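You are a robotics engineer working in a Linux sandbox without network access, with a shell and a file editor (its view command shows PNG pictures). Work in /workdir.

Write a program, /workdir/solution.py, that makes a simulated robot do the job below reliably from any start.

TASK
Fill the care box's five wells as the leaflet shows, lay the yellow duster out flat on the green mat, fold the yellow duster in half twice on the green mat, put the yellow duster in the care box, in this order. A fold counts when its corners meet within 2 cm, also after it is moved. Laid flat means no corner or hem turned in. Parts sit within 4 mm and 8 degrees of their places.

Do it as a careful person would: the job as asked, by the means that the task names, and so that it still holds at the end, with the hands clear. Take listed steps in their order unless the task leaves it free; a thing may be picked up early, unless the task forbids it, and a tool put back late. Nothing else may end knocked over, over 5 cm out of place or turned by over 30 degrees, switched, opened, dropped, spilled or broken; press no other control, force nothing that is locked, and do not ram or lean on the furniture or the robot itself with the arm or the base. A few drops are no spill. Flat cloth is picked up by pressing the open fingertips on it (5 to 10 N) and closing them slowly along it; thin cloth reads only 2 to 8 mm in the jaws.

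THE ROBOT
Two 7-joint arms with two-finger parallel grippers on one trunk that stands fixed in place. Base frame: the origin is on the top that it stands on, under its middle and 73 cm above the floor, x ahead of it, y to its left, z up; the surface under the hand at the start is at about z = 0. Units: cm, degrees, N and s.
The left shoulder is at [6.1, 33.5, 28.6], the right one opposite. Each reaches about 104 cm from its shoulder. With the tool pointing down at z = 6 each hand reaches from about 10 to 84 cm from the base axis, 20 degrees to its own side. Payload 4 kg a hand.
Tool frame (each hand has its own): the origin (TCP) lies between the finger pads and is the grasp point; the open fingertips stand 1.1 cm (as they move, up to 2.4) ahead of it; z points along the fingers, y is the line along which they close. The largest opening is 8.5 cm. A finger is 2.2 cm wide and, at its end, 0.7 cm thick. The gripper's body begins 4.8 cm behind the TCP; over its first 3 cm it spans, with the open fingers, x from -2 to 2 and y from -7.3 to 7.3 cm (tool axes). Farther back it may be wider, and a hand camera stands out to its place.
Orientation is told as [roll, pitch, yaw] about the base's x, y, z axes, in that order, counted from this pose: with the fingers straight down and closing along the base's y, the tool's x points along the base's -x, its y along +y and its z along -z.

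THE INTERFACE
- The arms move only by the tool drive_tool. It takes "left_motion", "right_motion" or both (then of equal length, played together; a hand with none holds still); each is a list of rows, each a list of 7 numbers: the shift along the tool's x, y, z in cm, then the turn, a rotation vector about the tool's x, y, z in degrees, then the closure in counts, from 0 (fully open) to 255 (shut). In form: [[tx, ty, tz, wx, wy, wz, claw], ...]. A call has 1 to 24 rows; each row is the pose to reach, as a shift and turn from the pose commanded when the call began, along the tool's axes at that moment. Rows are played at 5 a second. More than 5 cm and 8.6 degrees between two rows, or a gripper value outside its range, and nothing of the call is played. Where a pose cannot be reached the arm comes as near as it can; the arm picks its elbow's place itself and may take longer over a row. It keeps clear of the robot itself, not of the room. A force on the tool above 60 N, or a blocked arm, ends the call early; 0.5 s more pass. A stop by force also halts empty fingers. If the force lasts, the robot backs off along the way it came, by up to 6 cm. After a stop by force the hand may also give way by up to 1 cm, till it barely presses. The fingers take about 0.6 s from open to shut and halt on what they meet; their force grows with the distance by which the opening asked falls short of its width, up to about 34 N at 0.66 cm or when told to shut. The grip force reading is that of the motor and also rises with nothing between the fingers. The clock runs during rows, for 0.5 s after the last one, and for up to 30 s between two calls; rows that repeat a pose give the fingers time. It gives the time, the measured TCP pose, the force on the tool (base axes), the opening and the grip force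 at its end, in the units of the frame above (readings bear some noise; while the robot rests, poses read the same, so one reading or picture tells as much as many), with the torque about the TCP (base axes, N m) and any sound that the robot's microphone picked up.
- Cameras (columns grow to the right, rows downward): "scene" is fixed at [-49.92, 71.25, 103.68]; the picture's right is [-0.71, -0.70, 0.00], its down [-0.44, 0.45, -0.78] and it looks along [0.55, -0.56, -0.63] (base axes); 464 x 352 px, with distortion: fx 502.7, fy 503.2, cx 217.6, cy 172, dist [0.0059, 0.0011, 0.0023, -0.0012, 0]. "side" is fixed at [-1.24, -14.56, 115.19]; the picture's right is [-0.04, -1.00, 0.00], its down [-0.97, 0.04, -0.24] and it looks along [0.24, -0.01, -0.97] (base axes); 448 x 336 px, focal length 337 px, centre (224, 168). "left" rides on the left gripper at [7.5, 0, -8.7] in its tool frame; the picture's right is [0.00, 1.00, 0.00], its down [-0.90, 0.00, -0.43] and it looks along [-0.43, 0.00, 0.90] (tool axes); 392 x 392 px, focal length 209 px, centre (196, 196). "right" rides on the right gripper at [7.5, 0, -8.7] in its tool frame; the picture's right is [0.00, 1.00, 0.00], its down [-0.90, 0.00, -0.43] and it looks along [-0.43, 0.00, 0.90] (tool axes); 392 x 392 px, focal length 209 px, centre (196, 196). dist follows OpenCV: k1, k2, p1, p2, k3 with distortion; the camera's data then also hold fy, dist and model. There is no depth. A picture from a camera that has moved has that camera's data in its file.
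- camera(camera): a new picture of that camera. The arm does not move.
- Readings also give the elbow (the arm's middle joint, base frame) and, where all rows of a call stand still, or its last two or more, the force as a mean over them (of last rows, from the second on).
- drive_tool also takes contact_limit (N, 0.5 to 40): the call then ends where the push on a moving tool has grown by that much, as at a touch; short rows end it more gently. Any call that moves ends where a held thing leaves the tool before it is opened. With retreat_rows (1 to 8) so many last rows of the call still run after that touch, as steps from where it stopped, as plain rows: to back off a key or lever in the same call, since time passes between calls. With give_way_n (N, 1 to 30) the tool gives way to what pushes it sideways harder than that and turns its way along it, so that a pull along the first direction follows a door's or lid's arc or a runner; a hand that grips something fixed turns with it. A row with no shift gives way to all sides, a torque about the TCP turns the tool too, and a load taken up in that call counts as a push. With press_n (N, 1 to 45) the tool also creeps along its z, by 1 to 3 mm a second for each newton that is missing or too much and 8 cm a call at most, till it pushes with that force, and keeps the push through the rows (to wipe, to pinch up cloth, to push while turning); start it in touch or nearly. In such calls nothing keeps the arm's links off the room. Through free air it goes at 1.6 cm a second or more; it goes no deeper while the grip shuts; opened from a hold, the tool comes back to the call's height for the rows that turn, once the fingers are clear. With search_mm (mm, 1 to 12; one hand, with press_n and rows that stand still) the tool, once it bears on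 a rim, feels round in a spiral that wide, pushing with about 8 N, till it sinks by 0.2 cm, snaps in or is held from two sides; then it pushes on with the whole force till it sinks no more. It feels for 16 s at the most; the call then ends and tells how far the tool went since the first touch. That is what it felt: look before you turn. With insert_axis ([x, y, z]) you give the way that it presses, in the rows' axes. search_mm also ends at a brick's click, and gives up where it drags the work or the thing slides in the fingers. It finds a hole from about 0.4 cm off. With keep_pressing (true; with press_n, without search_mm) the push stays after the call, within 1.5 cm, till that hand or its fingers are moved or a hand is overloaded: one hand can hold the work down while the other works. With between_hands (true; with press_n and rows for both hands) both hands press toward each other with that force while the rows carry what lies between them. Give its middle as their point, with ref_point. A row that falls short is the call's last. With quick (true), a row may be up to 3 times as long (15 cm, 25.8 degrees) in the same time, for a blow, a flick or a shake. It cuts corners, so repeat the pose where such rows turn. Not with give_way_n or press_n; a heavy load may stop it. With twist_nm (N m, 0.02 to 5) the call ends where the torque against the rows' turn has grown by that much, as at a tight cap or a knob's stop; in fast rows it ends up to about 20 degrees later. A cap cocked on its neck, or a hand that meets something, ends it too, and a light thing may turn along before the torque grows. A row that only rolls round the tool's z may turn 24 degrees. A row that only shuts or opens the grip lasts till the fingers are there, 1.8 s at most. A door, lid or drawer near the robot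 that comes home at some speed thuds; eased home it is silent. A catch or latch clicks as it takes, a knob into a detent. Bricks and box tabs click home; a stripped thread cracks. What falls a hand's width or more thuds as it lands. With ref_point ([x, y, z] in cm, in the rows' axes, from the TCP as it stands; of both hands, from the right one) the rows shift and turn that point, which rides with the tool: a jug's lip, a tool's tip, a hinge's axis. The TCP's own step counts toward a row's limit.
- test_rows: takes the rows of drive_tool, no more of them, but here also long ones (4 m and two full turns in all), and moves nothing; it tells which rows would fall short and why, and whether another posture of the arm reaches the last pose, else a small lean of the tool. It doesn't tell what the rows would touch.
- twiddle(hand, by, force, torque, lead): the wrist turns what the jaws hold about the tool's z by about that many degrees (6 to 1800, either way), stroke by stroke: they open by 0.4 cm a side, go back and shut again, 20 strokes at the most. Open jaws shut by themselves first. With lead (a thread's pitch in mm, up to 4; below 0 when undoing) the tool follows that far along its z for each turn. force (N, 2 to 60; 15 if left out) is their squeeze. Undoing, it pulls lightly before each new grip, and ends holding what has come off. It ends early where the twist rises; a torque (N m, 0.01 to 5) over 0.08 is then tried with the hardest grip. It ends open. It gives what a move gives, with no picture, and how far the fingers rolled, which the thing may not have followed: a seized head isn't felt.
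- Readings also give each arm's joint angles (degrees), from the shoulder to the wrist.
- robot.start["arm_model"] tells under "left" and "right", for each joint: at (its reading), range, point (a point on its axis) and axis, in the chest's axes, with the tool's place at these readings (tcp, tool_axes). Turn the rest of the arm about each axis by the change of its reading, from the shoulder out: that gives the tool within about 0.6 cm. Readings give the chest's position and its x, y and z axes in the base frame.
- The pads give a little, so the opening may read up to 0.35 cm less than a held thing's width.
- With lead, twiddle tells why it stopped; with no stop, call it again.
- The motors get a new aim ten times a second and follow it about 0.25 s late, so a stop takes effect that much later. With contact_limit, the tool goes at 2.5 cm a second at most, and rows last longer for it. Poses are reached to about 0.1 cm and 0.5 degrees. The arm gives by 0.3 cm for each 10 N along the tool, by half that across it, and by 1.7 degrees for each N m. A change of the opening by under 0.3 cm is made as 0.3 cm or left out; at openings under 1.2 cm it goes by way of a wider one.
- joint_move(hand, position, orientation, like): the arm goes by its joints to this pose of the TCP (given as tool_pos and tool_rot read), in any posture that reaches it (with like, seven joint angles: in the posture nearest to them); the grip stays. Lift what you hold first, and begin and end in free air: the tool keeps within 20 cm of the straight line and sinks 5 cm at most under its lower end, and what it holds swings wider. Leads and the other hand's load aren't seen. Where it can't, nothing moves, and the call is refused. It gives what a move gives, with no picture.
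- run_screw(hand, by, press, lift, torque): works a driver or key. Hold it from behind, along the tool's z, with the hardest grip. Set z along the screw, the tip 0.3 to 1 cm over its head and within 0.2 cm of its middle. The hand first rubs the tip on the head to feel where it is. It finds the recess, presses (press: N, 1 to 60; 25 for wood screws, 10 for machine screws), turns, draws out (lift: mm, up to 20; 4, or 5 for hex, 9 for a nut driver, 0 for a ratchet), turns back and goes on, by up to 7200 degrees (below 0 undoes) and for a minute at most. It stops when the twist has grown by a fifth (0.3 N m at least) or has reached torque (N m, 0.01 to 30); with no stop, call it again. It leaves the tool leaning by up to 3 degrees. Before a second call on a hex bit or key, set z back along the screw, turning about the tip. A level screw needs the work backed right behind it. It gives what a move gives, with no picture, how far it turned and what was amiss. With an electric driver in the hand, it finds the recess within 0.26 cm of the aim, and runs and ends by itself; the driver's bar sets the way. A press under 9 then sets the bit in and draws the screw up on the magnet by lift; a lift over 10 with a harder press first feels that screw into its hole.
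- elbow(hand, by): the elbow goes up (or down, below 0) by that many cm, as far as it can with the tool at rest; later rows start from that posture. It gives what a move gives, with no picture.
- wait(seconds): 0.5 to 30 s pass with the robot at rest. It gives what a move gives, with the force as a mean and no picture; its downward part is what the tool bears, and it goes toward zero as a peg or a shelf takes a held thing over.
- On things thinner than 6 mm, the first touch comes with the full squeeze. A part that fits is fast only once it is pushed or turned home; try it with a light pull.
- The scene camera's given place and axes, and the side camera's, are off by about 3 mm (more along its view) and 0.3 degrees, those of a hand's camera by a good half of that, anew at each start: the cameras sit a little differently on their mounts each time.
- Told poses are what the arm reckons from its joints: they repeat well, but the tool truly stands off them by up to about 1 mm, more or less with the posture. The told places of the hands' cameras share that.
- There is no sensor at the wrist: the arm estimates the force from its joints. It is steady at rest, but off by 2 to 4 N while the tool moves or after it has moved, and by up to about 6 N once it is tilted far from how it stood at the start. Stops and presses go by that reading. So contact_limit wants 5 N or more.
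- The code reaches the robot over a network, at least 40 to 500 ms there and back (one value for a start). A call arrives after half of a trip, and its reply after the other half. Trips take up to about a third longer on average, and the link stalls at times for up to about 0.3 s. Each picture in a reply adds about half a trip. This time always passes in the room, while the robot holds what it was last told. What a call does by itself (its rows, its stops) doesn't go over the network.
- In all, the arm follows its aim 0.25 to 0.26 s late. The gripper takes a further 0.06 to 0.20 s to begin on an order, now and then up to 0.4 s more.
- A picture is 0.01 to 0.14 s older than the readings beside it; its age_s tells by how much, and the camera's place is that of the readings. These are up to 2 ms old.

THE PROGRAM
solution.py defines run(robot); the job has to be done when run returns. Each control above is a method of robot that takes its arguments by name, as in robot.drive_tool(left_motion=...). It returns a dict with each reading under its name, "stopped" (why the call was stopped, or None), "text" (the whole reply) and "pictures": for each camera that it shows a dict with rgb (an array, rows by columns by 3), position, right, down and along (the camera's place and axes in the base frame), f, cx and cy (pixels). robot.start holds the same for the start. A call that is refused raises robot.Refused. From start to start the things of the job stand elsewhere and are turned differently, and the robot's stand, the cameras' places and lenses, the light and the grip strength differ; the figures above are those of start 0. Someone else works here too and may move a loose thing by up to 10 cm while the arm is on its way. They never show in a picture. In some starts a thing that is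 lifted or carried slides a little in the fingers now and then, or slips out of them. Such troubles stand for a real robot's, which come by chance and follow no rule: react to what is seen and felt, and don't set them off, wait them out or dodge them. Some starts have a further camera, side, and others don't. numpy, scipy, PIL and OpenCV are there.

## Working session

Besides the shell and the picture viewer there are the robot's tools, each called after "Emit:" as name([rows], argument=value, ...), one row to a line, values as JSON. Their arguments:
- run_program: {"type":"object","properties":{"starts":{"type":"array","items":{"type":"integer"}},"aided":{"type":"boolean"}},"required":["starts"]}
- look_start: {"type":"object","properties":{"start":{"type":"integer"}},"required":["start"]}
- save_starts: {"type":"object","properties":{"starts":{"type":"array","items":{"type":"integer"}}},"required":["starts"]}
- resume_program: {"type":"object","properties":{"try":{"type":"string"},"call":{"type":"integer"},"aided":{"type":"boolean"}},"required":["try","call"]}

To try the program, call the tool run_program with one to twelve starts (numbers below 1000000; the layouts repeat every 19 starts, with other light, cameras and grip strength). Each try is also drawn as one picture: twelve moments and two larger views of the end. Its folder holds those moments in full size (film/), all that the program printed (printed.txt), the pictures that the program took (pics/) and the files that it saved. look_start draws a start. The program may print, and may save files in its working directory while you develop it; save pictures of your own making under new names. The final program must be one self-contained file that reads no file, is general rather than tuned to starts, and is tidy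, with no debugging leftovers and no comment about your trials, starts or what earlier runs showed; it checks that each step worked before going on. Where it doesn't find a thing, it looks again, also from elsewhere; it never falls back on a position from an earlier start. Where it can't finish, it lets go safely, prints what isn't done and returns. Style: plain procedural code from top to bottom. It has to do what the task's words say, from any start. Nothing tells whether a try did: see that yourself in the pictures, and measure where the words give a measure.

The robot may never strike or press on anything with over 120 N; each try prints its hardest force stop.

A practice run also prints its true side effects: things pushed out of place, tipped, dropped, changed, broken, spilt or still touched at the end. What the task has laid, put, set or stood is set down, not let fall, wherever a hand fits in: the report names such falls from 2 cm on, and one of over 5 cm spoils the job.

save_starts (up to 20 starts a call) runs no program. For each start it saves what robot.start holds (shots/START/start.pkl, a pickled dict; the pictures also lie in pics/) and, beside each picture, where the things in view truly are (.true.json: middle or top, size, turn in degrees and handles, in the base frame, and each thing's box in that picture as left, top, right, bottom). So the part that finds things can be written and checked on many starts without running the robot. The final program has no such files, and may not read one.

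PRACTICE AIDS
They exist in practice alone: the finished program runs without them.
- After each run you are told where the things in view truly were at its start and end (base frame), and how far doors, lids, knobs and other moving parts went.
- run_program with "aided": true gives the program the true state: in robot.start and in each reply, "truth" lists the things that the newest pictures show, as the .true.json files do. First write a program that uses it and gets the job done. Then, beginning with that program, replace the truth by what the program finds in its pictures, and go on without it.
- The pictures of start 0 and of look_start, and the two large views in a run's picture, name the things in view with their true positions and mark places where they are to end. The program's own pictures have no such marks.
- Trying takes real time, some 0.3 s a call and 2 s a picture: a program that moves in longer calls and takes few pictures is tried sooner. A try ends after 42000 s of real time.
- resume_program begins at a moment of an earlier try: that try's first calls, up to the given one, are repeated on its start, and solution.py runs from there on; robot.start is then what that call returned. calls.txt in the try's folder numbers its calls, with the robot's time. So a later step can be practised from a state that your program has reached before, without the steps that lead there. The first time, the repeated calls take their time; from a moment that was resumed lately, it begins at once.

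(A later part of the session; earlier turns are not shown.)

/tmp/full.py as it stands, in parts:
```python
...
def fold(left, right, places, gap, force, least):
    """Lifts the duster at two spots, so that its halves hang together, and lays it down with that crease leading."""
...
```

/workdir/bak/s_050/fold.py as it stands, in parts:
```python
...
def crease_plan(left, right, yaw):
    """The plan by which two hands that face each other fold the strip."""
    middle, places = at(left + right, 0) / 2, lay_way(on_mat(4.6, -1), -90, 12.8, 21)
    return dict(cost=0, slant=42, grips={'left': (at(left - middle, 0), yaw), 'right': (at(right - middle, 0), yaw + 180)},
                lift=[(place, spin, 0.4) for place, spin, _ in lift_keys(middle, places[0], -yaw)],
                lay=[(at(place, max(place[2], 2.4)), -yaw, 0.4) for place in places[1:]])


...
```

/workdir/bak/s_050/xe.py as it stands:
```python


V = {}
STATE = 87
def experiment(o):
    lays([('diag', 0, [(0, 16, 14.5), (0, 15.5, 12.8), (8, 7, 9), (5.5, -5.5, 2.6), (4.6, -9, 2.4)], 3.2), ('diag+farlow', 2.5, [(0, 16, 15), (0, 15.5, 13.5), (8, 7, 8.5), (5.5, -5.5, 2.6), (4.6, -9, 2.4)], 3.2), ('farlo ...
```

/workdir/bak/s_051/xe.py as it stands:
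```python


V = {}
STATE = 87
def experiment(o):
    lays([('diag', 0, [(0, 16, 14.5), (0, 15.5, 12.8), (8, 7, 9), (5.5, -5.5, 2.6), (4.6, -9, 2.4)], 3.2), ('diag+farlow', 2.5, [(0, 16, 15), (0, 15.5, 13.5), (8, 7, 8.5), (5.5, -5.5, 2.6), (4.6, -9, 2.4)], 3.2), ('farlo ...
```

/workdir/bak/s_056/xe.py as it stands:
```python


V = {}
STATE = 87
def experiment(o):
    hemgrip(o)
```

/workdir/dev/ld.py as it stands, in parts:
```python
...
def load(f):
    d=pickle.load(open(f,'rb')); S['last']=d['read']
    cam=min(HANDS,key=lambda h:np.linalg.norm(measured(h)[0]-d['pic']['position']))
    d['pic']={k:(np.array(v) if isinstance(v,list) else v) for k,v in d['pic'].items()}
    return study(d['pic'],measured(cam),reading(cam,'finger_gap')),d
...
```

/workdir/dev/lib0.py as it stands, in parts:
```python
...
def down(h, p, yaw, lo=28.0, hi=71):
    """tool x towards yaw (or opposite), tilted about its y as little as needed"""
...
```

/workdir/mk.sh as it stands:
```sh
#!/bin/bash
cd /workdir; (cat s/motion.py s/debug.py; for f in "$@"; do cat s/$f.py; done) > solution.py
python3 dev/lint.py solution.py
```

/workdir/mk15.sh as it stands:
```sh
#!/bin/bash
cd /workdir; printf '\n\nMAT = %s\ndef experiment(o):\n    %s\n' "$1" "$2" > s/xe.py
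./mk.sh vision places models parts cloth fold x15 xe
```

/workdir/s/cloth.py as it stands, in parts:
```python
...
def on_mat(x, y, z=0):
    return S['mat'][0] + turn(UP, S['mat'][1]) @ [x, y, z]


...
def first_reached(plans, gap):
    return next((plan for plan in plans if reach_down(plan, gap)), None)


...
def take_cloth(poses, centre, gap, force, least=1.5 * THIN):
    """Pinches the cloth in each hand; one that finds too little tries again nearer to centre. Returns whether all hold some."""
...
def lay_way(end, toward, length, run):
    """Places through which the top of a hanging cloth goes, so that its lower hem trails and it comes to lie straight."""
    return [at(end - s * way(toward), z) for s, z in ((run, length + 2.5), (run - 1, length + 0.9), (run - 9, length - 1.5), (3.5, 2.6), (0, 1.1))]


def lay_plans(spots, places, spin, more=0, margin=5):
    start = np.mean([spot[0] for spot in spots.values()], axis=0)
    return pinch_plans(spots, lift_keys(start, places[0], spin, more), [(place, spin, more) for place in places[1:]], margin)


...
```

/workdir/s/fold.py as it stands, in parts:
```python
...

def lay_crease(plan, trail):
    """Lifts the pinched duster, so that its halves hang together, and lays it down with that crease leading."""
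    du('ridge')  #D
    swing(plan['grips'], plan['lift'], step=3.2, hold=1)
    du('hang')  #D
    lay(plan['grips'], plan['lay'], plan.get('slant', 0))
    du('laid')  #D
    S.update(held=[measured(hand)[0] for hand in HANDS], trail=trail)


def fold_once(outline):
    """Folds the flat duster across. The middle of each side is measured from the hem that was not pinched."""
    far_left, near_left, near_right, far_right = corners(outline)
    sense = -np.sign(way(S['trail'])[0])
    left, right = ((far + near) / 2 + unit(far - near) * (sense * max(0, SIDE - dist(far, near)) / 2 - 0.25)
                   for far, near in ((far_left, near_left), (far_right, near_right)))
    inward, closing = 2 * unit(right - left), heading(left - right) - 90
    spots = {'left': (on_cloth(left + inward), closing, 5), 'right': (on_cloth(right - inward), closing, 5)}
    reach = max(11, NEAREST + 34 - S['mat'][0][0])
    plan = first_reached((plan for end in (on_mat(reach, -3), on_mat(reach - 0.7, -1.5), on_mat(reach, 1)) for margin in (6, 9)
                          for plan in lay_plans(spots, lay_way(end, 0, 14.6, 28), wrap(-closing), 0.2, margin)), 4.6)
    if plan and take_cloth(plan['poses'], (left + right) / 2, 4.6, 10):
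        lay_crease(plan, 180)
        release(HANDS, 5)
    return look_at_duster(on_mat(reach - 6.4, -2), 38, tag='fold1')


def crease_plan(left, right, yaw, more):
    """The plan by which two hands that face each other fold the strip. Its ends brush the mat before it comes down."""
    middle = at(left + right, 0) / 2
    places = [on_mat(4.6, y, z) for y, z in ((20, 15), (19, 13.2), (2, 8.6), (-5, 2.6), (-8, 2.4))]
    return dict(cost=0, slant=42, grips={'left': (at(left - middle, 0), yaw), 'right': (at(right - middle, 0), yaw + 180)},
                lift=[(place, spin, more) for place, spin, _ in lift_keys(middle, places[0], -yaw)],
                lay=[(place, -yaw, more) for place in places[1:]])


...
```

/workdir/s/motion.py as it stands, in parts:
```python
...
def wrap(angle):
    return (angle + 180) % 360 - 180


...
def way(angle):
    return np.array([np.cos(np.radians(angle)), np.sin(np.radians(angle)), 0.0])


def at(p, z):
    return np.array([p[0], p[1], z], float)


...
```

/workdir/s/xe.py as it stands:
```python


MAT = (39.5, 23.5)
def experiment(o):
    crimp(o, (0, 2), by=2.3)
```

```bash
cd /workdir; cat runs/058*/log.txt
```

```text
[160.9|   2|1] start    FL1 [53.9 39.8  1.5] NL0 [22.8 41.   0.3] NR3 [23.   9.6  1.3] FR2 [54.4  9.1  0.3]
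[160.9|   2|1] [31.2  31.28 31.29 30.77] [0.43 0.19 0.06 0.39]
[160.9|   2|1] GRIPS [51.52 37.54  0.35] [26.11 12.12  0.35] cost 5 spin 0 (-45, 0) (135, 0)
[169.6|  37|5] hover    FL1 [54.2 40.4  0.7] NL0 [22.8 41.   0.3] NR3 [22.9  9.5  1. ] FR2 [54.4  9.1  0.3]
[172.6|  69|8] arched   FL1 [52.8 39.1  0.2] NL0 [23.  41.1  0.3] NR3 [24.3 10.9  0.3] FR2 [54.4  9.1  0.3]
[172.6|  73|10] [1.8, 1.75]
[174.2|  83|11] lifted   FL1 [54.1 40.1  1.1] NL0 [23.  41.1  0.3] NR3 [23.3  9.9  0.9] FR2 [54.4  9.1  0.3]
```

```bash
cd /workdir; ./mk15.sh "(39.5, 23.5)" "crimp(o, (0, 2), inner=3.2, outer=0.45, by=1.6, rub=3)"
```

```text
(no output)
```

Emit:
resume_program(try="056_start116", call=75, aided=true)

```text
start 116: the program ran to its end; ended at 174 s after 13 calls; force stops 0; side effects: none; picture: runs/059_start116/film.png
truly, at the start (base frame, cm): oak oil bottle middle [4.2, -15.2, 5.3], turned 3.0 degrees; beeswax jar middle [20.5, -6.7, 2.4], turned -96.0 degrees; green touch-up pot middle [11.3, 6.7, 2.8], turned -121.0 degrees; blue touch-up pot middle [10.2, -4.6, 2.8], turned 34.0 degrees; cork block middle [19.7, -15.2, 3.5], turned -5.0 degrees; yellow duster middle [36.1, 59.7, 1.5], its own corners [[44.3, 60.2, 0.1], [35.4, 55.1, 0.1], [23.4, 60.8, 0.1], [39.6, 67.0, -4.5]], 32% lying open; green mat top [39.5, 23.5, 0.2], turned -90.0 degrees; care box top [44.1, -13.5, 0.8], turned -90.0 degrees; care box middle [41.0, -13.5, 1.8], turned -90.0 degrees; care leaflet middle [65.4, -19.0, 13.3], turned -90.0 degrees
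truly, at the end (base frame, cm): oak oil bottle middle [4.2, -15.2, 5.3], turned 3.0 degrees; beeswax jar middle [20.5, -6.7, 2.4], turned -96.0 degrees; green touch-up pot middle [11.3, 6.7, 2.8], turned -121.0 degrees; blue touch-up pot middle [10.2, -4.6, 2.8], turned 34.0 degrees; cork block middle [19.7, -15.2, 3.5], turned -5.0 degrees; yellow duster middle [38.3, 24.6, 0.3], its own corners [[22.9, 40.4, 0.3], [53.8, 40.0, 0.8], [53.7, 9.0, 0.3], [22.7, 9.4, 1.2]], 98% lying open; green mat top [39.5, 23.5, 0.2], turned -90.0 degrees; care box top [44.1, -13.5, 0.8], turned -90.0 degrees; care box middle [41.0, -13.5, 1.8], turned -90.0 degrees
```

```bash
cd /workdir; cat runs/059*/log.txt; cat > dev/t57.py <<'E'
import pickle, numpy as np, glob, sys
from PIL import Image
d=glob.glob('runs/'+sys.argv[1]+'*')[0]
fs=sorted(glob.glob(d+'/p[0-9]*.pkl'))
L=[pickle.load(open(f,'rb'))['pic']['rgb'][130:330,90:300] for f in fs if f.endswith('_l.pkl')]
R=[pickle.load(open(f,'rb'))['pic']['rgb'][130:330,90:300] for f in fs if f.endswith('_r.pkl')]
im=Image.fromarray(np.vstack([np.hstack(L),np.hstack(R)])); im.resize((int(im.width*1.6),int(im.height*1.6)),Image.BICUBIC).save('v/a.png')
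E
python3 dev/t57.py 059
```

```text
[160.9|   2|1] start    FL1 [53.9 39.8  1.5] NL0 [22.8 41.   0.3] NR3 [23.   9.6  1.3] FR2 [54.4  9.1  0.3]
[160.9|   2|1] [31.2  31.28 31.29 30.77] [0.43 0.19 0.06 0.39]
[160.9|   2|1] GRIPS [52.44 38.45  0.35] [25.19 11.2   0.35] cost 5 spin 0 (-45, 0) (135, 0)
[169.6|  38|5] hover    FL1 [54.4 40.6  0.3] NL0 [22.7 40.5  0.3] NR3 [22.3  8.9  1.2] FR2 [54.   8.8  0.3]
[172.5|  72|8] arched   FL1 [53.4 39.7  0.2] NL0 [22.9 40.5  0.3] NR3 [23.2  9.8  1.1] FR2 [53.7  9.   0.3]
[172.5|  76|10] [1.68, 1.73]
[174.1|  87|11] lifted   FL1 [53.8 40.   0.8] NL0 [22.9 40.4  0.3] NR3 [22.7  9.4  1.2] FR2 [53.7  9.   0.3]
```

View /workdir/v/a.png

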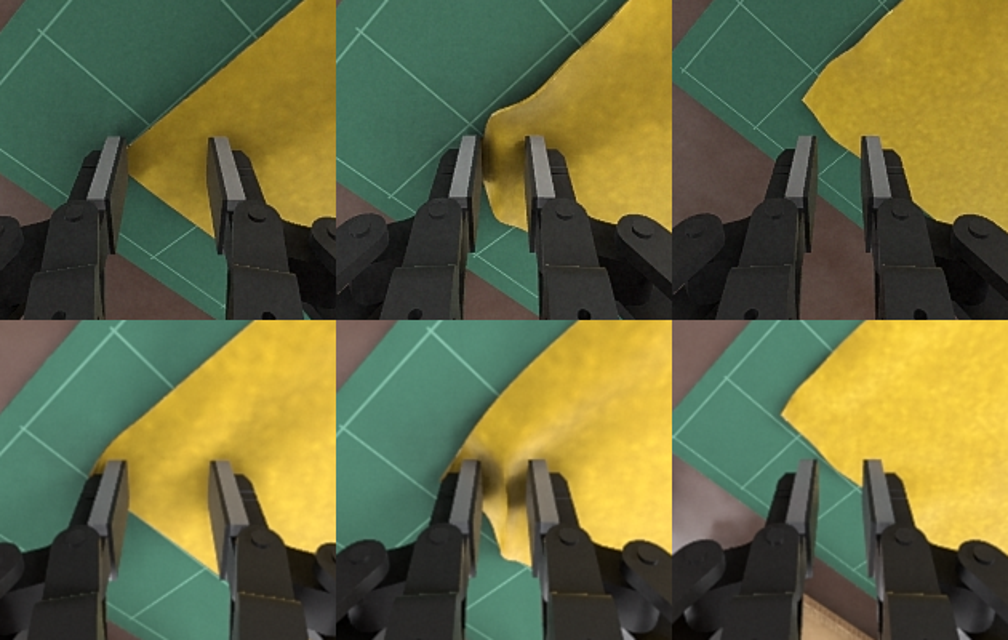

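```bash
cd /workdir; cat s/x13.py s/x3.py; sed -n 120,184p s/x14.py; cat s/xo.py; cat mk14.sh
```

```text
def truly():
    C = np.array(true('yellow duster')['own_corners'])
    return max(np.linalg.norm(a - b) for a in C for b in C)


def put_duster_away():
    shape = look_at_duster(on_mat(-8, 33), 46, tag='heap')
    S.update(held=[], trail=90)
    for attempt in range(9):
        outline = spread(shape)
        log('RESULT flat')
        shape = fold_once(outline)
        pairs('fold1')
        if not is_folded(shape['outline'], SIDE / 2, SIDE, 0.3):
            continue
        shape = fold_again(shape['outline'])
        pairs('fold2')
        if truly() < 6 and is_folded(shape['outline'], SIDE / 2, SIDE / 2, 1.5):
            C = corners(shape['outline'])
            for p, z, tag in ((C[2] + [1, 2, 0], 13, 'low'), (C[1] + [1, -1, 0], 17, 'corner')):
                pose = eye_pose('right', at(p, z), 0, 8)
                if pose and travel('right', pose, 4): picture('right', tag)
            shape = trail(shape['outline'], [in_box([3.1, y, z]) for y, z in ((10, 8), (0, 7), (-4, 4), (-6, 2.4))], 'stow')
            pairs('stow')
        if time.time() - T0 > LIMIT - 1500:
            return
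        S['held'] = list(corners(shape['outline'])[[0, 2, 3]])


def fill_wells():
    first_look()
    for hand, y in (('right', -25), ('left', 15)):
        pose = eye_pose(hand, np.array([31, y, 46]), 0)
        if not repose(hand, pose):
            park(other(hand))
            repose(hand, pose)
    yaw = heading(far - near)
    back = way(yaw)
    left, right = far + asides[0] * way(yaw + 90) - inset * back, near + asides[1] * way(yaw + 90) + into * back
    axes = {'left': downward(yaw, -9), 'right': downward(yaw + 180, lean)}
    poses = {'left': open_at(at(left, 0.45), axes['left'], lbite)[:2], 'right': open_at(at(right, 0.45), axes['right'], 8.2)[:2]}
    assert reach_down(dict(crease_plan(left, right, yaw), poses=poses), 8.2)
    play({h: [(*S['aim'][h], claw(g))] * 2 for h, g in zip(HANDS, (lbite, 8.2))})
    layers('before')
    squeeze({'left': 0, 'right': stops[0]}, force, 8)
    layers('first'); picture('right', 'first'); log('GAPS', [reading(h, 'finger_gap') for h in HANDS])
    if len(stops) > 1:
        play({'left': [(*at_tips(at(left + f * draw * back, z), downward(yaw, -9 - 8 * f)), SHUT) for z, f in zip(np.linspace(0.7, lift, 6), np.linspace(0, 1, 6))],
              'right': [open_at(at(right, z), axes['right'], g) for z, g in ((1, stops[0]), (1.3, stops[0]), (1.3, 5), (1.3, 7), (1.2, 8.2), (0.8, 8.2), (0.8, 8.2), (0.8, 8.2))]})
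        left = left + draw * back
        layers('lifted'); picture('right', 'arch'); log('GAPS', [reading(h, 'finger_gap') for h in HANDS])
        squeeze({'right': stops[1]}, force, 6)
        layers('second'); picture('right', 'second')
    play({'right': [(*at_tips(at(right, height), axes['right']), c) for c in (claw(stops[-1]), claw(stops[-1]), claw(2), claw(1.3), SHUT, SHUT)]})
    log('GAPS', [reading(h, 'finger_gap') for h in HANDS]); picture('right', 'ridge_r')
    if 0.34 < reading('right', 'finger_gap') < 0.9:
        lay_crease(crease_plan(left, right, yaw), 90)
        log('GAPS', [reading(h, 'finger_gap') for h in HANDS]); picture('right', 'laid_r')
        release(HANDS, 4)
        layers('free'); picture('right', 'free')


def hem_at(pic, place, yaw, offsets=(-5, -4, -3, 3, 4, 5)):
    steps = np.arange(-4, 5, 0.05)
    places = at(place, 0.3) + steps[:, None, None] * way(yaw) + np.array(offsets)[:, None] * way(yaw + 90)
    cloth = sample(yellow(pic['rgb'].astype(np.float32)) * pic['open'], project(pic, places)) > 0.5
    log('EDGE', steps[cloth.argmax(axis=0)])
    return place + np.median(steps[cloth.argmax(axis=0)[cloth.any(axis=0)]] if cloth.any() else 0) * way(yaw)


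def hemgrip(outline, lbite=5, force=6, lean=-28, into=2.0, inset=1.25, asides=(0.6, 0.3), lift=6.5, stop=3.2, height=0.7, draw=1.0, overlap=1.3):
    far_left, near_left, near_right, far_right = corners(outline)
    far, near = (far_left + far_right) / 2, (near_left + near_right) / 2
    yaw = heading(far - near)
    back = way(yaw)
    near = near + asides[1] * way(yaw + 90)
    left, right = far + asides[0] * way(yaw + 90) - inset * back, near + into * back
    axes = {'left': downward(yaw, -9), 'right': downward(yaw + 180, lean)}
    poses = {'left': open_at(at(left, 0.45), axes['left'], lbite)[:2], 'right': open_at(at(right, 0.45), axes['right'], 8.2)[:2]}
    assert reach_down(dict(crease_plan(left, right, yaw), poses=poses), 8.2)
    play({h: [(*S['aim'][h], claw(g))] * 2 for h, g in zip(HANDS, (lbite, 8.2))})
    layers('before')
    squeeze({'left': 0, 'right': stop}, force, 8)
    layers('first'); picture('right', 'first'); log('GAPS', [reading(h, 'finger_gap') for h in HANDS])
    play({'left': [(*at_tips(at(left + f * draw * back, z), downward(yaw, -9 - 8 * f)), SHUT) for z, f in zip(np.linspace(0.7, lift, 7), np.linspace(0, 1, 7))] + [(*at_tips(at(left + draw * back, lift), downward(yaw, -17)), SHUT)] * 2,
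          'right': [(*at_tips(at(right, z), axes['right']), claw(stop)) for z in (0.8, 1.1, 1.1)]})
    left = left + draw * back
    layers('lifted'); hem = hem_at(picture('right', 'arch'), near, yaw); log('GAPS', [reading(h, 'finger_gap') for h in HANDS])
    right = hem + (overlap - 1.1 * np.cos(np.radians(lean))) * back
    move({'right': [at_tips(at(right, height), axes['right'])]}, step=0.7, hold=2)
    picture('right', 'poised')
    stay(['right'], [claw(2.4), claw(1.7), claw(1.3), SHUT, SHUT])
    log('GAPS', [reading(h, 'finger_gap') for h in HANDS]); picture('right', 'ridge_r')
    if 0.2 < reading('right', 'finger_gap') < 0.9:
        plan = crease_plan(left, right, yaw)
        layers('ridge'); swing(plan['grips'], plan['lift'], step=3.2, hold=1)
        layers('hang'); picture('right', 'hang')
        lay(plan['grips'], plan['lay'], plan['slant']); layers('laid')
        log('GAPS', [reading(h, 'finger_gap') for h in HANDS]); picture('right', 'laid_r')
        release(HANDS, 4)
        layers('free'); picture('right', 'free')
def obstacles(but=None):
    """Points on what a hand must keep off: the robot's feet and mast, the box, the leaflet and the other parts."""
    points = [ring(ORIGIN, 4.8, z) for z in (2, 5)] + [frame([-2.5, 0], 0, 17.5, 5, z) for z in (8, 11)]
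    points += [ring([-0.3 * z, 0], 2.5, 10 + z, 8) for z in range(0, 50, 3)]
    points += [ring(s, 6.0, z, 24) for s in SHOULDER.values() for z in range(2, 36, 2)]
    centre, yaw = S['box']
    points += [frame(centre, yaw, BOX_LENGTH - d, BOX_WIDTH - d, BOX_RIM, 0.5) for d in (0, 2 * BOX_WALL)]
    points += [frame(centre + WELL_ROW * way(yaw), yaw, INSERT_WIDTH, BOX_WIDTH - 2, WELL_TOP)]
    points += [body(name, pose[:3], part_axes(pose)[0])[::2] for name, pose in S['parts'].items() if name != but]
    return np.vstack(points + [leaflet()])


def leaflet():
    return in_box([[15 + 0.35 * z, y, z] for y in range(-26, 17, 3) for z in range(3, 28, 3)])


def in_box(points):
    centre, yaw = S['box']
    return centre + np.asarray(points, float) @ turn(UP, yaw).T


#!/bin/bash
cd /workdir; printf '\n\nV = {}\nSTATE = %s\ndef experiment(o):\n    %s\n' "$1" "$2" > s/xe.py
./mk.sh vision places models parts cloth fold x14 xe
```

```bash
cd /workdir; cat s/motion.py; sed -n 280,290p s/cloth.py
```

```text
"""Fills the care box's wells, spreads the duster, folds it twice and puts it in the box."""
import cv2
import numpy as np
from scipy import ndimage, spatial
from scipy.spatial.transform import Rotation as Rot

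UP = np.array([0.0, 0.0, 1.0])
HANDS = ('left', 'right')
SHOULDER = {'left': np.array([6.0, 33.0, 28.6]), 'right': np.array([6.0, -33.0, 28.6])}
UPPER_ARM, FOREARM, WRIST = 42.1, 31.4, 30.95
TIP = 2.35                                  # fingertips ahead of the TCP, jaws half shut or less
EYE = np.array([7.5, 0.0, -8.7])            # hand camera in the tool frame
ZERO_POSE = np.diag([-1.0, 1.0, -1.0])
SHUT = 255

S = {}                                      # robot, newest readings, commanded poses, things found


class Failed(Exception):
    """A step could not be done."""


# ---------------------------------------------------------------- geometry

def unit(v):
    return np.asarray(v, float) / np.linalg.norm(v)


def wrap(angle):
    return (angle + 180) % 360 - 180


def heading(v):
    return float(np.degrees(np.arctan2(v[1], v[0])))


def way(angle):
    return np.array([np.cos(np.radians(angle)), np.sin(np.radians(angle)), 0.0])


def at(p, z):
    return np.array([p[0], p[1], z], float)


def dist(a, b):
    return float(np.hypot(a[0] - b[0], a[1] - b[1]))


def turn(axis, angle):
    return Rot.from_rotvec(unit(axis) * angle, degrees=True).as_matrix()


def downward(yaw, tilt=0):
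    """Tool axes with the camera on the side yaw, the fingers tilted toward that side about their closing line."""
    c, s = np.cos(np.radians(tilt)), np.sin(np.radians(tilt))
    return np.stack([c * way(yaw) + s * UP, way(yaw - 90), s * way(yaw) - c * UP], axis=1)


def lean_and_yaw(R):
    axis = np.cross(-UP, R[:, 2])
    size = np.linalg.norm(axis)
    lean = axis / size * np.arctan2(size, -R[2, 2]) if size > 1e-9 else axis
    return lean, heading(Rot.from_rotvec(-lean).apply(R[:, 0]))


def ring(centre, radius, z, count=16):
    a = np.linspace(0, 2 * np.pi, count, endpoint=False)
    return np.stack([centre[0] + radius * np.cos(a), centre[1] + radius * np.sin(a), np.full(count, float(z))], axis=1)


def frame(centre, yaw, length, width, z, step=1.0):
    """Points along the sides of a level rectangle, counterclockwise."""
    corners = [at(centre, z) + u * length / 2 * way(yaw) + v * width / 2 * way(yaw + 90)
               for u, v in ((1, 1), (-1, 1), (-1, -1), (1, -1), (1, 1))]
    return np.vstack([np.linspace(a, b, int(np.ceil(dist(a, b) / step)), endpoint=False)
                      for a, b in zip(corners, corners[1:])])


# ---------------------------------------------------------------- the arms

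def posture(hand, p, R):
    """Elbow-up joint angles for a pose, and the distance from shoulder to wrist."""
    w = p - WRIST * R[:, 2] - SHOULDER[hand]
    span = np.linalg.norm(w)
    a, b, d = UPPER_ARM, FOREARM, np.clip(span, 12, UPPER_ARM + FOREARM - 0.01)
    q1 = np.arctan2(w[1], w[0])
    q2 = np.arccos(w[2] / span) - np.arccos((a * a + d * d - b * b) / (2 * a * d))
    q4 = np.pi - np.arccos((a * a + b * b - d * d) / (2 * a * b))
    M = (turn(UP, np.degrees(q1)) @ turn([0, 1, 0], np.degrees(q2 + q4))).T @ R * [-1, -1, 1]
    q5, q6, q7 = np.arctan2(M[1, 2], M[0, 2]), np.arccos(np.clip(M[2, 2], -1, 1)), np.arctan2(M[2, 1], -M[2, 0])
    s = 1 if hand == 'left' else -1
    return np.degrees([-s * q1, q2, 0, q4, s * q5, q6, s * q7]), span


def slack(hand, p, R):
    """How far inside its comfortable range the arm is at a pose, in cm; below 0 when outside."""
    q, span = posture(hand, p, R)
    return min(span - 27.5, 70.5 - span, (105 - q[5]) / 3, (166 - abs(q[6])) / 8, (150 - abs(q[4])) / 8)


def reading(hand, name):
    return S['last'][hand + '_' + name]


def measured(hand):
    R = Rot.from_euler('xyz', reading(hand, 'tool_rot'), degrees=True).as_matrix() @ ZERO_POSE
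    return np.array(reading(hand, 'tool_pos'), float), R


def claw(gap):
    return float(np.interp(gap, [0, 4.17, 5.24, 8.52], [229, 126.5, 100, 0]))


def begin(robot):
    S.update(robot=robot, last=robot.start, parts={}, seated=set(), done=0)
    if 'clock' not in robot.start: S['last'] = robot.wait(seconds=0.5)  #D
    S['aim'] = {hand: measured(hand) for hand in HANDS}
    S['claw'] = {hand: claw(reading(hand, 'finger_gap')) for hand in HANDS}


def rows_for(hand, path):
    """Rows for poses, counted from the commanded one; a turn past half a circle goes on the same way round."""
    (p0, R0), rows, spin = S['aim'][hand], [], np.zeros(3)
    for p, R, closure in path:
        short = Rot.from_matrix(R0.T @ R).as_rotvec(degrees=True)
        spin = min(short, short - 360 * short / max(np.linalg.norm(short), 1e-9), key=lambda v: np.linalg.norm(v - spin))
        rows.append([float(value) for value in (*R0.T @ (p - p0), *spin, closure)])
    return rows


def play(paths, **options):
    """Plays rows, given for each hand as (position, axes, closure). Returns whether all were reached.

    Rows count from the commanded pose. The note of that is set right whenever a hand has come to rest.
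    """
    count = max(len(path) for path in paths.values())
    for k in range(0, count, 24):
        part = {hand: (path + path[-1:] * (count - len(path)))[k:k + 24] for hand, path in paths.items()}
        reply = S['last'] = S['robot'].drive_tool(**{h + '_motion': rows_for(h, part[h]) for h in part}, **options)
        S['calls'] += 1  #D
        short = bool(reply['stopped']) or 'short' in reply['text']
        if short: log('SHORT', *[measured(h)[0] for h in part], ' '.join(l[:130] for l in said(reply) if 'allow a turn' not in l))  #D
        for hand, path in part.items():
            p, R, S['claw'][hand] = path[-1]
            here, axes = measured(hand)
            resting = len(path) > 1 and np.allclose(path[-2][0], p) and np.allclose(path[-2][1], R)
            if not short and 'press_n' not in options and np.linalg.norm(here - p) > 0.6: log('LAG', hand, p, here - p)  #D
            if 'press_n' in options and not reply['stopped']:
                p, R = here + 0.03 * options['press_n'] * axes[:, 2], axes
            elif short or resting:
                p, R = here, axes
            S['aim'][hand] = (p, R)
        if short:
            return False
    return True


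def move(ways, step=4.5, hold=0, **options):
    """Moves the hands together through waypoints (position, axes[, closure])."""
    count = max(len(w) for w in ways.values())
    points = {hand: [(*S['aim'][hand], S['claw'][hand])] for hand in ways}
    for hand, w in ways.items():
        for goal in w + w[-1:] * (count - len(w)):
            points[hand].append((goal[0], goal[1], goal[2] if len(goal) > 2 else points[hand][-1][2]))
    spins = {h: [Rot.from_matrix(a[1].T @ b[1]).as_rotvec() for a, b in zip(P, P[1:])] for h, P in points.items()}
    costs = [max(max(np.linalg.norm(P[i + 1][0] - P[i][0]) / step, np.degrees(np.linalg.norm(spins[h][i])) / 8, 1e-3)
                 for h, P in points.items()) for i in range(count)]
    ends = np.concatenate([[0], np.cumsum(costs)])
    paths = {hand: [] for hand in ways}
    for t in np.linspace(0, ends[-1], int(np.ceil(ends[-1])) + 1)[1:]:
        i = min(np.searchsorted(ends, t) - 1, count - 1)
        f = (t - ends[i]) / costs[i]
        for hand, P in points.items():
            R = P[i][1] @ Rot.from_rotvec(spins[hand][i] * f).as_matrix()
            paths[hand].append((P[i][0] + f * (P[i + 1][0] - P[i][0]), R, P[i + 1][2]))
    return play({hand: path + path[-1:] * hold for hand, path in paths.items()}, **options)


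def stay(hands, closures, rises=None, **options):
    """Works the jaws on the spot, or straight above it."""
    rises = [0] * len(closures) if rises is None else rises
    return play({h: [(S['aim'][h][0] + z * UP, S['aim'][h][1], c) for c, z in zip(closures, rises)] for h in hands},
                **options)


def settle(hand, pose, step=2.5):
    """Brings a hand to rest at a pose, as exactly as its readings tell."""
    for _ in range(3):
        move({hand: [pose]}, step=step, hold=2)
        if np.linalg.norm(S['aim'][hand][0] - pose[0]) < 0.06:
            break


def reachable(ways):
    """Whether the hands can go together through their poses."""
    S['calls'] += 1  #D
    try:
        text = S['robot'].test_rows(**{hand + '_motion': rows_for(hand, [(*pose[:2], 0) for pose in poses])
                                       for hand, poses in ways.items()})['text']
    except S['robot'].Refused as e:
        log('TEST REFUSED', e)  #D
        return False
    if 'short' in text: log('TEST', text[:200])  #D
    return 'short' not in text


def route(hand, start, goal, bow=0, count=8):
    """Waypoints on which the wrist swings round the shoulder and the last joint keeps off its stop, bowed sideways."""
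    ends = []
    for p, R in (start, goal):
        w = p - WRIST * R[:, 2] - SHOULDER[hand]
        lean, yaw = lean_and_yaw(R)
        ends.append([np.hypot(w[0], w[1]), heading(w), p[2], wrap(yaw - heading(w)), *turn(UP, -heading(w)) @ lean])
    poses = []
    for k, (radius, bearing, z, yaw, *lean) in enumerate(np.linspace(*ends, count + 1)[1:], 1):
        R = turn(UP, bearing) @ Rot.from_rotvec(lean).as_matrix() @ downward(yaw)
        aside = bow * np.sin(np.pi * k / count) * way(heading(goal[0] - start[0]) + 90)
        poses.append((at(SHOULDER[hand] + radius * way(bearing) + WRIST * R[:, 2] + aside, z), R))
    return poses


def raised(pose, z):
    return at(pose[0], max(pose[0][2], z)), pose[1]


def repose(hand, pose):
    """Goes to a pose by the joints, ending elbow-up. Returns whether the arm did."""
    p, R = pose
    angles = Rot.from_matrix(R @ ZERO_POSE).as_euler('xyz', degrees=True)
    try:
        S['last'] = S['robot'].joint_move(hand=hand, position=p.tolist(), orientation=angles.tolist(),
                                          like=posture(hand, p, R)[0].tolist())
    except S['robot'].Refused as e:
        log('REFUSED', hand, p, e)  #D
        return False
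    S['calls'] += 1  #D
    S['last'] = S['robot'].wait(seconds=0.5)
    S['calls'] += 1  #D
    S['aim'][hand] = measured(hand)
    return np.linalg.norm(S['aim'][hand][0] - p) < 1.5


def askew(hand):
    """How far the joints have wandered from the elbow-up posture, in degrees."""
    return np.abs(posture(hand, *measured(hand))[0] - reading(hand, 'joint angles')).max()


def straighten(hand):
    """Brings an arm whose hand is in free air back to the elbow-up posture, if it has wandered far from it."""
    if askew(hand) > 60:
        show(hand, 'ASKEW')  #D
        side = SHOULDER[hand] * [0, 1, 0] / 33
        places = [np.array([x, 0, z]) + y * side for x, y, z in ((42, 42, 34), (26, 68, 34), (50, 24, 36))]
        any(repose(hand, pose) for pose in [S['aim'][hand]] + [(p, downward(heading(p - SHOULDER[hand]))) for p in places])


def ways_to(hand, goal, height=16, count=8):
    """Lists of waypoints to a pose, clear of the leaflet and no lower than height on the way."""
    start = raised(S['aim'][hand], height)
    for bow in (0, 12, -12, 24, -24):
        path = route(hand, start, raised(goal, height), bow, count)
        if all(clearance(*pose, 8.5, leaflet()) > 0.5 for pose in path):
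            yield [start] + path + [goal]


def free_way(hand, goal, height=16):
    """The first way to a pose that the arm can follow, or None."""
    return next((path for path in ways_to(hand, goal, height) if reachable({hand: path})), None)


def travel(hand, goal, height=16):
    """Takes an empty hand to a pose, opening it on the way. Returns whether it got there."""
    path = free_way(hand, goal, height)
    if path and move({hand: path[:1] + [(*pose, 0) for pose in path[1:]]}):
        return True
    move({hand: [raised(S['aim'][hand], 26)]})
    stay([hand], [0])
    return repose(hand, raised(goal, 26)) and move({hand: [goal]})


def park(hand):
    """Takes a hand out of the other one's way."""
    p, yaw = ([36, 52, 30], 25) if hand == 'left' else ([24, -70, 32], -60)
    pose = np.array(p, float), downward(yaw)
    if np.linalg.norm(S['aim'][hand][0] - p) > 3:
        travel(hand, pose)
    straighten(hand)


def other(hand):
    return HANDS[hand == 'left']


def eye_pose(hand, eye, yaw, tilt=0):
    """The pose that puts a hand's camera at eye, or as near below it as the arm reaches."""
    for drop in range(0, 30, 2):
        for more in (0, 6, 12, 18, 24):
            R = downward(yaw, tilt + more)
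            z = eye[2] - drop
            p = at(eye, z) - way(yaw) * z * np.tan(np.radians(more)) - R @ EYE
            if slack(hand, p, R) >= 0:
                return p, R
    return None


def picture(hand, tag=None):
    reply = S['robot'].camera(camera=hand)
    keep(reply, hand, tag)  #D
    return study(reply['pictures'][hand], measured(hand), reading(hand, 'finger_gap'))




def swing(grips, keys, step=4.5, slant=0, **options):
    """Takes the hands through keys (middle, spin, widening), also if one loses the cloth. Returns whether they got through."""
    fine = [keys[0]]
    for a, b in zip(keys, keys[1:]):
        count = int(np.ceil(max(np.linalg.norm(b[0] - a[0]) / 9, abs(b[1] - a[1]) / 20, abs(b[2] - a[2]) / 6, 0.1)))
        fine += [[u + (v - u) * (k + 1) / count for u, v in zip(a, b)] for k in range(count)]
    ways = {hand: hold_poses(hand, grip, fine, slant) for hand, grip in grips.items()}
    for _ in range(3):
        if move(ways, step=step, **options):
```

```bash
cd /workdir; python3 - <<'E'
import re
f=open('s/fold.py').read()
f=f.replace('''def lay_crease(plan, trail):''','''def crease_way(end, toward, length):
    """Places through which a hanging crease goes, so that the hems below it brush the mat before they come down."""
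    return [at(end - s * way(toward), z) for s, z in ((28, length + 2.3), (27, length + 0.5), (10, length - 4.1), (3, 2.6), (0, end[2]))]


def lay_crease(plan, trail):''')
f=f.replace('''    plan = first_reached((plan for end in (on_mat(reach, -3), on_mat(reach - 0.7, -1.5), on_mat(reach, 1)) for margin in (6, 9)
                          for plan in lay_plans(spots, lay_way(end, 0, 14.6, 28), wrap(-closing), 0.2, margin)), 4.6)
    if plan and take_cloth(plan['poses'], (left + right) / 2, 4.6, 10):
''','''    plan = first_reached((plan for x, y in ((reach, -3), (reach - 0.7, -1.5), (reach, 1)) for margin in (6, 9)
                          for plan in lay_plans(spots, crease_way(on_mat(x, y, 1.1), 0, 14.3), wrap(-closing), 0.2, margin)), 4.6)
    if plan and take_cloth(plan['poses'], (left + right) / 2, 4.6, 10):
''')
f=f.replace('''    """The plan by which two hands that face each other fold the strip. Its ends brush the mat before it comes down."""
    middle = at(left + right, 0) / 2
    places = [on_mat(4.6, y, z) for y, z in ((20, 15), (19, 13.2), (2, 8.6), (-5, 2.6), (-8, 2.4))]
''','''    """The plan by which two hands that face each other fold the strip."""
    middle, places = at(left + right, 0) / 2, crease_way(on_mat(4.6, -8, 2.4), -90, 12.7)
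''')
open('s/fold.py','w').write(f)
E
grep -n "fold_once" s/*.py | head; ./mk15.sh "(39.5, 23.5)" "S['trail'] = 180; fold_once(o); pairs('fold1')"; grep -n "LAY\|flat" runs/056_start116/log.txt
```

```text
s/fold.py:18:def fold_once(outline):
s/fold.py:145:        shape = fold_once(outline)
s/x10.py:40:        shape = fold_once(outline)
s/x11.py:100:        shape = fold_once(outline)
s/x13.py:14:        shape = fold_once(outline)
s/x9.py:10:        shape = fold_once(outline)
9:[ 59.9| 356|31] LAY span 13.9 to 0 var 4.2 7 0.3
21:[102.7| 767|48] LAY span 24.4 to 180 var 2.8 5 0
34:[160.8|1301|75] RESULT flat
```

```bash
cd /workdir; python3 dev/t51.py 056 | head -120
```

```text
056 105 482 L180 510 L0 952(FL1:1.0/z0.6 NR3:1.8/z0.3) s976(NR3:1.6/z0.3) U s972(NR3:1.5/z0.3) s980(NR3:1.6/z0.3) U s976(NR3:1.6/z0.3) s985(NR3:1.4/z0.3)
056 106 419 L180 577 L0 731 L180 937(NL3:2.9/z0.3 FR1:1.7/z1.6) s983(NL3:2.4/z0.3) U s981(NL3:2.6/z0.3) s973(NL3:2.4/z0.3) U s973(NL3:2.4/z0.3) s977(NL3:2.3/z0.3)
056 107 410 L180 568 L0 880(FL1:1.5/z0.3) L180 931(NR3:1.1/z0.5) s992 SL s988 FLAT@1968
     
056 108 364 L180 540 L180 940 s966 SL s961 FLAT@1471
     
056 109 390 L0 945 s975 FLAT@862
     
056 110 486 L180 738 L0 943 s964 SL s966 FLAT@1434
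     
056 111 279 L180 414 L0 813
056 112 313 L180 444 L0 904(FL0:1.1/z0.8 NL3:1.5/z2.1 NR2:1.0/z0.3 FR1:1.4/z1.4) L180 915(FR1:1.6/z1.5) s962(FR1:1.1/z1.5) U s975(FR1:1.3/z1.4) s971(FR1:1.0/z1.5) U s971(FR1:1.2/z1.3) s976(FR1:1.2/z1.3)
056 113 371 L0 604 L0 840 L180 933(FR2:1.2/z0.3) s972 FLAT@1826
     
056 114 491 L180 611 L180 884(FL3:1.8/z0.3 NR1:4.3/z1.5 FR0:1.2/z0.3) L0 912(NR1:1.5/z0.3) s966(NR1:1.2/z0.3) U s967(NR1:1.2/z0.3) s979(NR1:1.3/z0.3) U s980(NR1:1.2/z0.3) s974(NR1:1.3/z0.3)
056 115 474 L180 685 L180 923 s967 FLAT@1278
     
056 116 375 L0 349 L180 952(FL1:1.2/z1.6) s970 FLAT@1301
     
```

```bash
cd /workdir; ./mk15.sh "(39.5, 23.5)" "fold_once(o); pairs('fold1')"
```

```text
(no output)
```

Emit:
resume_program(try="056_start116", call=75, aided=true)

```text
start 116: the program ran to its end; ended at 191 s after 14 calls; force stops 0; side effects: none; picture: runs/060_start116/film.png
truly, at the start (base frame, cm): oak oil bottle middle [4.2, -15.2, 5.3], turned 3.0 degrees; beeswax jar middle [20.5, -6.7, 2.4], turned -96.0 degrees; green touch-up pot middle [11.3, 6.7, 2.8], turned -121.0 degrees; blue touch-up pot middle [10.2, -4.6, 2.8], turned 34.0 degrees; cork block middle [19.7, -15.2, 3.5], turned -5.0 degrees; yellow duster middle [36.1, 59.7, 1.5], its own corners [[44.3, 60.2, 0.1], [35.4, 55.1, 0.1], [23.4, 60.8, 0.1], [39.6, 67.0, -4.5]], 32% lying open; green mat top [39.5, 23.5, 0.2], turned -90.0 degrees; care box top [44.1, -13.5, 0.8], turned -90.0 degrees; care box middle [41.0, -13.5, 1.8], turned -90.0 degrees; care leaflet middle [65.4, -19.0, 13.3], turned -90.0 degrees
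truly, at the end (base frame, cm): oak oil bottle middle [4.2, -15.2, 5.3], turned 3.0 degrees; beeswax jar middle [20.5, -6.7, 2.4], turned -96.0 degrees; green touch-up pot middle [11.3, 6.7, 2.8], turned -121.0 degrees; blue touch-up pot middle [10.2, -4.6, 2.8], turned 34.0 degrees; cork block middle [19.7, -15.2, 3.5], turned -5.0 degrees; yellow duster middle [43.8, 20.3, 0.5], its own corners [[36.5, 36.5, 0.3], [38.1, 34.4, 0.3], [36.8, 4.3, 0.3], [36.4, 5.1, 1.3]], 52% lying open; green mat top [39.5, 23.5, 0.2], turned -90.0 degrees; care box top [44.1, -13.5, 0.8], turned -90.0 degrees; care box middle [41.0, -13.5, 1.8], turned -90.0 degrees; care leaflet middle [65.4, -19.0, 13.3], turned -90.0 degrees
```

```bash
cd /workdir; cat runs/060*/log.txt; echo; sed -n 34,45p runs/056_start116/log.txt; echo; cat runs/056_start106/log.txt | tail -32; tail -30 runs/056_start105/log.txt
```

```text
[160.9|   2|1] start    FL1 [53.9 39.8  1.5] NL0 [22.8 41.   0.3] NR3 [23.   9.6  1.3] FR2 [54.4  9.1  0.3]
[160.9|   2|1] [31.2  31.28 31.29 30.77] [0.43 0.19 0.06 0.39]
[160.9|   2|1] GRIPS [38.37 38.47  0.35] [38.32 11.22  0.35] cost 5 spin 0 (90, 0) (90, 0)
[176.5| 172|6] pinched [0.25, 0.45] [0.25, 0.25] gap 4.6 F 10
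[176.5| 172|6] ridge duster [[24.8, 41.2, 0.3], [51.9, 39.9, 1.5], [52.1, 8.9, 0.3], [24.6, 9.8, 1.2]] 3.9 0.88
[179.0| 210|7] hang duster [[23.0, 36.6, 2.7], [24.5, 35.2, 2.7], [23.8, 4.5, 2.3], [22.7, 5.2, 2.3]] 18.0 0.09
[181.9| 259|8] laid duster [[36.5, 36.5, 0.3], [38.1, 34.4, 0.3], [36.7, 4.3, 0.3], [36.4, 5.1, 1.3]] 2.5 0.5
[191.0| 302|14] fold1 duster [[36.5, 36.5, 0.3], [38.1, 34.4, 0.3], [36.8, 4.3, 0.3], [36.4, 5.1, 1.3]] 1.6 0.52
[191.0| 302|14] area 499 sides, cuts [31.4 15.7 32.2 15.7] [0.2 0.7 0.4 0.1]
[191.0| 302|14] RESULT fold1 [1.3, 2.6, 29.4, 30.1, 31.4, 32.2]

[160.8|1301|75] RESULT flat
[160.8|1302|75] GRIPS [38.37 38.41  0.35] [38.26 11.17  0.35] cost 5 spin 0 (90, 0) (90, 0)
[172.5|1412|80] pinched [0.25, 0.25] [0.25, 0.25] gap 4.6 F 10
[172.5|1412|80] ridge duster [[24.7, 41.0, 0.3], [51.9, 39.9, 1.5], [52.2, 8.8, 0.3], [24.6, 9.6, 1.2]] 4.0 0.88
[175.0|1454|81] hang duster [[23.2, 36.5, 3.0], [24.4, 35.3, 3.1], [23.6, 4.5, 2.6], [22.6, 5.1, 2.7]] 18.5 0.09
[178.0|1505|82] laid duster [[36.4, 36.3, 0.3], [38.3, 34.4, 0.3], [37.0, 4.2, 0.3], [36.5, 4.8, 1.3]] 2.7 0.5
[188.0|1544|88] fold1 duster [[36.4, 36.3, 0.3], [38.3, 34.4, 0.3], [37.0, 4.2, 0.3], [36.5, 4.9, 1.3]] 1.8 0.52
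[188.0|1544|88] area 499 sides, cuts [31.4 15.8 32.2 15.6] [0.1 0.6 0.4 0. ]
[188.0|1544|88] RESULT fold1 [1.3, 2.7, 29.6, 30.2, 31.4, 32.1]
[188.0|1544|88] GRIPS [50.75 20.87  0.67] [38.13 20.72  1.58] cost 0 spin 0 (0, -9) (180, -20)
[207.8|1744|96] pinched [0.53] [0.47] gap 4.4 F 6
[209.4|1778|98] arch duster [[38.7, 33.3, 0.3], [40.4, 31.6, 0.3], [39.5, 7.9, 0.3], [39.2, 8.6, 1.3]] 7.0 0.41

[136.7|1132|60] GRIPS [54.33 36.52  0.35] [32.11 41.23  0.8 ] cost 90 spin 102 (-20, 0) (-65, -24)
[142.2|1152|63] LAY span 22.7 to 180 var 4.2 7 -0.1
[151.8|1301|65] LAG right [32.66 40.97  5.2 ] [-0.19 -0.29 -0.62]
[151.8|1301|65] pinched [0.68, 0.65] [0.24, 0.24] gap 4.2 F 7
[157.7|1404|67] SHORT [57.96 38.9  33.05] stopped in row 4 (left hand): the force on the tool changed by as much as was asked; the commanded pose now lies on the row's line
[157.7|1404|67] pull 1.7 [0.27, 0.27]
[157.7|1404|67] taut 22.7 -> 23.4
[157.7|1404|67] hang duster [[57.9, 42.3, 4.1], [61.0, 13.4, 8.7], [57.1, 13.8, 30.0], [58.2, 40.4, 31.0]] 33.1 0.15
[161.6|1466|68] laid duster [[47.0, 45.5, 0.3], [47.5, 15.6, 1.6], [19.9, 13.5, 2.2], [21.3, 40.0, 2.4]] 4.6 0.86
[171.0|1533|75] op duster [[47.0, 45.5, 0.3], [47.5, 15.7, 1.6], [18.7, 12.7, 0.9], [20.6, 40.2, 0.3]] 1.8 0.94
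[171.0|1533|75] area 937 sides, cuts [31.7 30.4 30.5 30.9] [0.9 2.9 0.3 1.7]
[171.0|1533|75] GRIPS [43.7  41.78  0.35] [44.76 18.    0.35] cost 3 spin 0 (-41, 0) (47, 0)
[181.3|1582|80] GRIPS [22.4  38.78  0.8 ] [21.59 17.29  0.35] cost 27 spin 0 (47, -24) (137, 0)
[199.1|1672|90] smooth duster [[45.6, 46.9, 0.3], [47.9, 15.7, 1.3], [17.1, 12.2, 0.5], [17.8, 41.2, 0.3]] 1.3 1.0
[199.1|1672|90] area 983 sides, cuts [31.8 31.1 31.6 31.3] [0.3 2.4 0.  0.5]
[199.1|1672|90] UNROLL 1
[199.1|1672|90] GRIPS [17.04 41.88  0.8 ] [45.77 17.29  0.35] cost 30 spin 0 (49, -24) (64, 0)
[214.9|1755|100] smooth duster [[50.1, 43.2, 0.3], [52.5, 11.9, 1.3], [21.4, 8.7, 0.6], [22.2, 36.9, 0.3]] 1.3 0.99
[214.9|1755|100] area 981 sides, cuts [31.9 31.2 31.2 31.5] [0.4 2.6 0.1 0.5]
[214.9|1755|100] GRIPS [46.36 39.    0.35] [48.5  15.05  0.5 ] cost 10 spin 0 (-39, 0) (50, -8)
[226.6|1835|105] GRIPS [23.87 35.87  0.8 ] [24.85 13.25  0.35] cost 28 spin 0 (50, -24) (140, 0)
[245.7|1918|115] smooth duster [[47.9, 46.3, 0.3], [50.5, 15.4, 1.3], [19.5, 12.8, 0.7], [19.7, 40.5, 0.3]] 1.3 0.99
[245.7|1918|115] area 973 sides, cuts [31.6 31.5 31.4 30.7] [0.3 2.4 0.6 0.6]
[245.7|1918|115] UNROLL 1
[245.7|1919|115] GRIPS [18.85 41.27  0.8 ] [48.26 16.86  0.35] cost 45 spin 0 (51, -24) (111, 0)
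[263.7|2000|125] smooth duster [[52.3, 42.8, 0.3], [55.1, 11.6, 1.3], [24.0, 9.2, 0.7], [24.3, 36.6, 0.3]] 1.3 0.98
[263.7|2000|125] area 973 sides, cuts [31.9 31.4 31.  31. ] [0.3 2.4 0.6 0.3]
[263.7|2000|125] GRIPS [48.5  38.61  0.35] [51.07 14.71  0.5 ] cost 107 spin 0 (141, 0) (95, -8)
[276.8|2068|130] GRIPS [25.58 35.56  0.8 ] [27.88 12.99  0.35] cost 29 spin 0 (51, -24) (141, 0)
[295.6|2171|140] smooth duster [[50.9, 46.0, 0.3], [53.2, 15.4, 1.3], [22.2, 12.6, 0.7], [22.8, 40.9, 0.3]] 1.3 0.99
[295.6|2171|140] area 977 sides, cuts [31.4 31.5 31.8 30.8] [0.3 2.3 0.6 0.5]
[295.6|2171|140] FAILED time
[108.0| 822|41] GRIPS [23.51 46.09  0.65] [41.14 26.67  0.35] cost 46 spin -43 (-16, -16) (132, 0)
[116.5| 848|44] LAY span 26.2 to 0 var 2.8 5 0
[129.0|1065|46] pinched [0.29, 0.29] [0.24, 0.29] gap 2.8 F 5
[133.9|1138|48] SHORT [16.42 46.88 32.54] stopped in row 4 (left hand): the force on the tool changed by as much as was asked; the commanded pose now lies on the row's line
[133.9|1138|48] pull 1.5 [0.24, 0.29]
[133.9|1138|48] taut 26.2 -> 27.1
[133.9|1138|48] hang duster [[17.0, 48.8, 2.3], [17.8, 47.6, 28.3], [16.2, 17.7, 30.1], [17.8, 21.1, 3.3]] 31.5 0.11
[137.7|1195|49] laid duster [[25.1, 49.2, 0.3], [54.6, 46.9, 0.5], [52.9, 17.8, 2.0], [26.3, 20.0, 0.3]] 3.7 0.94
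[148.9|1245|56] op duster [[25.1, 49.2, 0.3], [56.2, 48.2, 0.6], [55.6, 18.0, 0.3], [26.3, 20.0, 0.3]] 1.2 0.97
[148.9|1245|56] area 952 sides, cuts [31.1 30.9 30.8 31. ] [1.  0.3 1.8 0.4]
[148.9|1245|56] GRIPS [52.15 45.32  0.35] [51.69 21.99  0.5 ] cost 11 spin 0 (-45, 0) (45, 8)
[160.1|1322|61] GRIPS [29.05 44.92  0.5 ] [28.46 21.92  0.35] cost 11 spin 0 (45, -8) (134, 0)
[180.5|1421|71] smooth duster [[27.7, 46.8, 0.3], [59.1, 46.2, 0.7], [58.9, 15.0, 0.3], [29.1, 17.1, 0.3]] 1.1 1.0
[180.5|1421|71] area 976 sides, cuts [31.4 31.1 31.  31.5] [0.5 0.3 1.6 0.1]
[180.5|1421|71] UNROLL 2
[180.5|1422|71] GRIPS [56.82 44.42  0.35] [29.08 17.29  0.35] cost 5 spin 0 (-46, 0) (134, 0)
[203.8|1542|81] smooth duster [[30.6, 49.8, 0.3], [62.3, 49.3, 0.5], [61.8, 18.1, 0.1], [32.2, 20.1, 0.3]] 0.9 0.99
[203.8|1542|81] area 972 sides, cuts [31.6 31.5 30.8 31. ] [0.6 0.2 1.5 0.2]
[203.8|1542|81] GRIPS [58.38 45.9   0.35] [57.71 22.11  1.06] cost 106 spin 0 (-45, 0) (14, 40)
[215.2|1597|86] GRIPS [34.69 45.53  0.35] [34.47 22.49  0.35] cost 4 spin 0 (45, 0) (134, 0)
[234.8|1690|96] smooth duster [[29.0, 44.9, 0.3], [60.6, 44.8, 0.7], [61.3, 14.2, 0.1], [31.3, 14.9, 0.3]] 0.9 1.0
[234.8|1690|96] area 980 sides, cuts [31.1 31.3 31.5 31.6] [0.7 0.3 1.6 0.2]
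[234.8|1690|96] UNROLL 2
[234.8|1690|96] GRIPS [58.39 43.18  0.35] [31.46 15.12  0.35] cost 5 spin 0 (-44, 0) (136, 0)
[256.1|1792|106] smooth duster [[31.9, 47.8, 0.3], [63.6, 48.1, 0.5], [63.8, 16.9, 0.1], [34.4, 18.1, 0.3]] 0.9 0.98
[256.1|1792|106] area 976 sides, cuts [31.5 31.5 31.1 31. ] [0.5 0.3 1.6 0.2]
[256.1|1793|106] GRIPS [36.   43.81  0.35] [36.44 20.45  0.35] cost 4 spin 0 (46, 0) (136, 0)
[276.9|1897|116] smooth duster [[29.0, 45.1, 0.3], [60.7, 45.2, 0.7], [61.2, 14.2, 0.1], [31.1, 14.9, 0.3]] 0.8 1.0
[276.9|1897|116] area 985 sides, cuts [31.2 31.3 31.7 31.4] [0.4 0.3 1.4 0.2]
[276.9|1897|116] FAILED time
```

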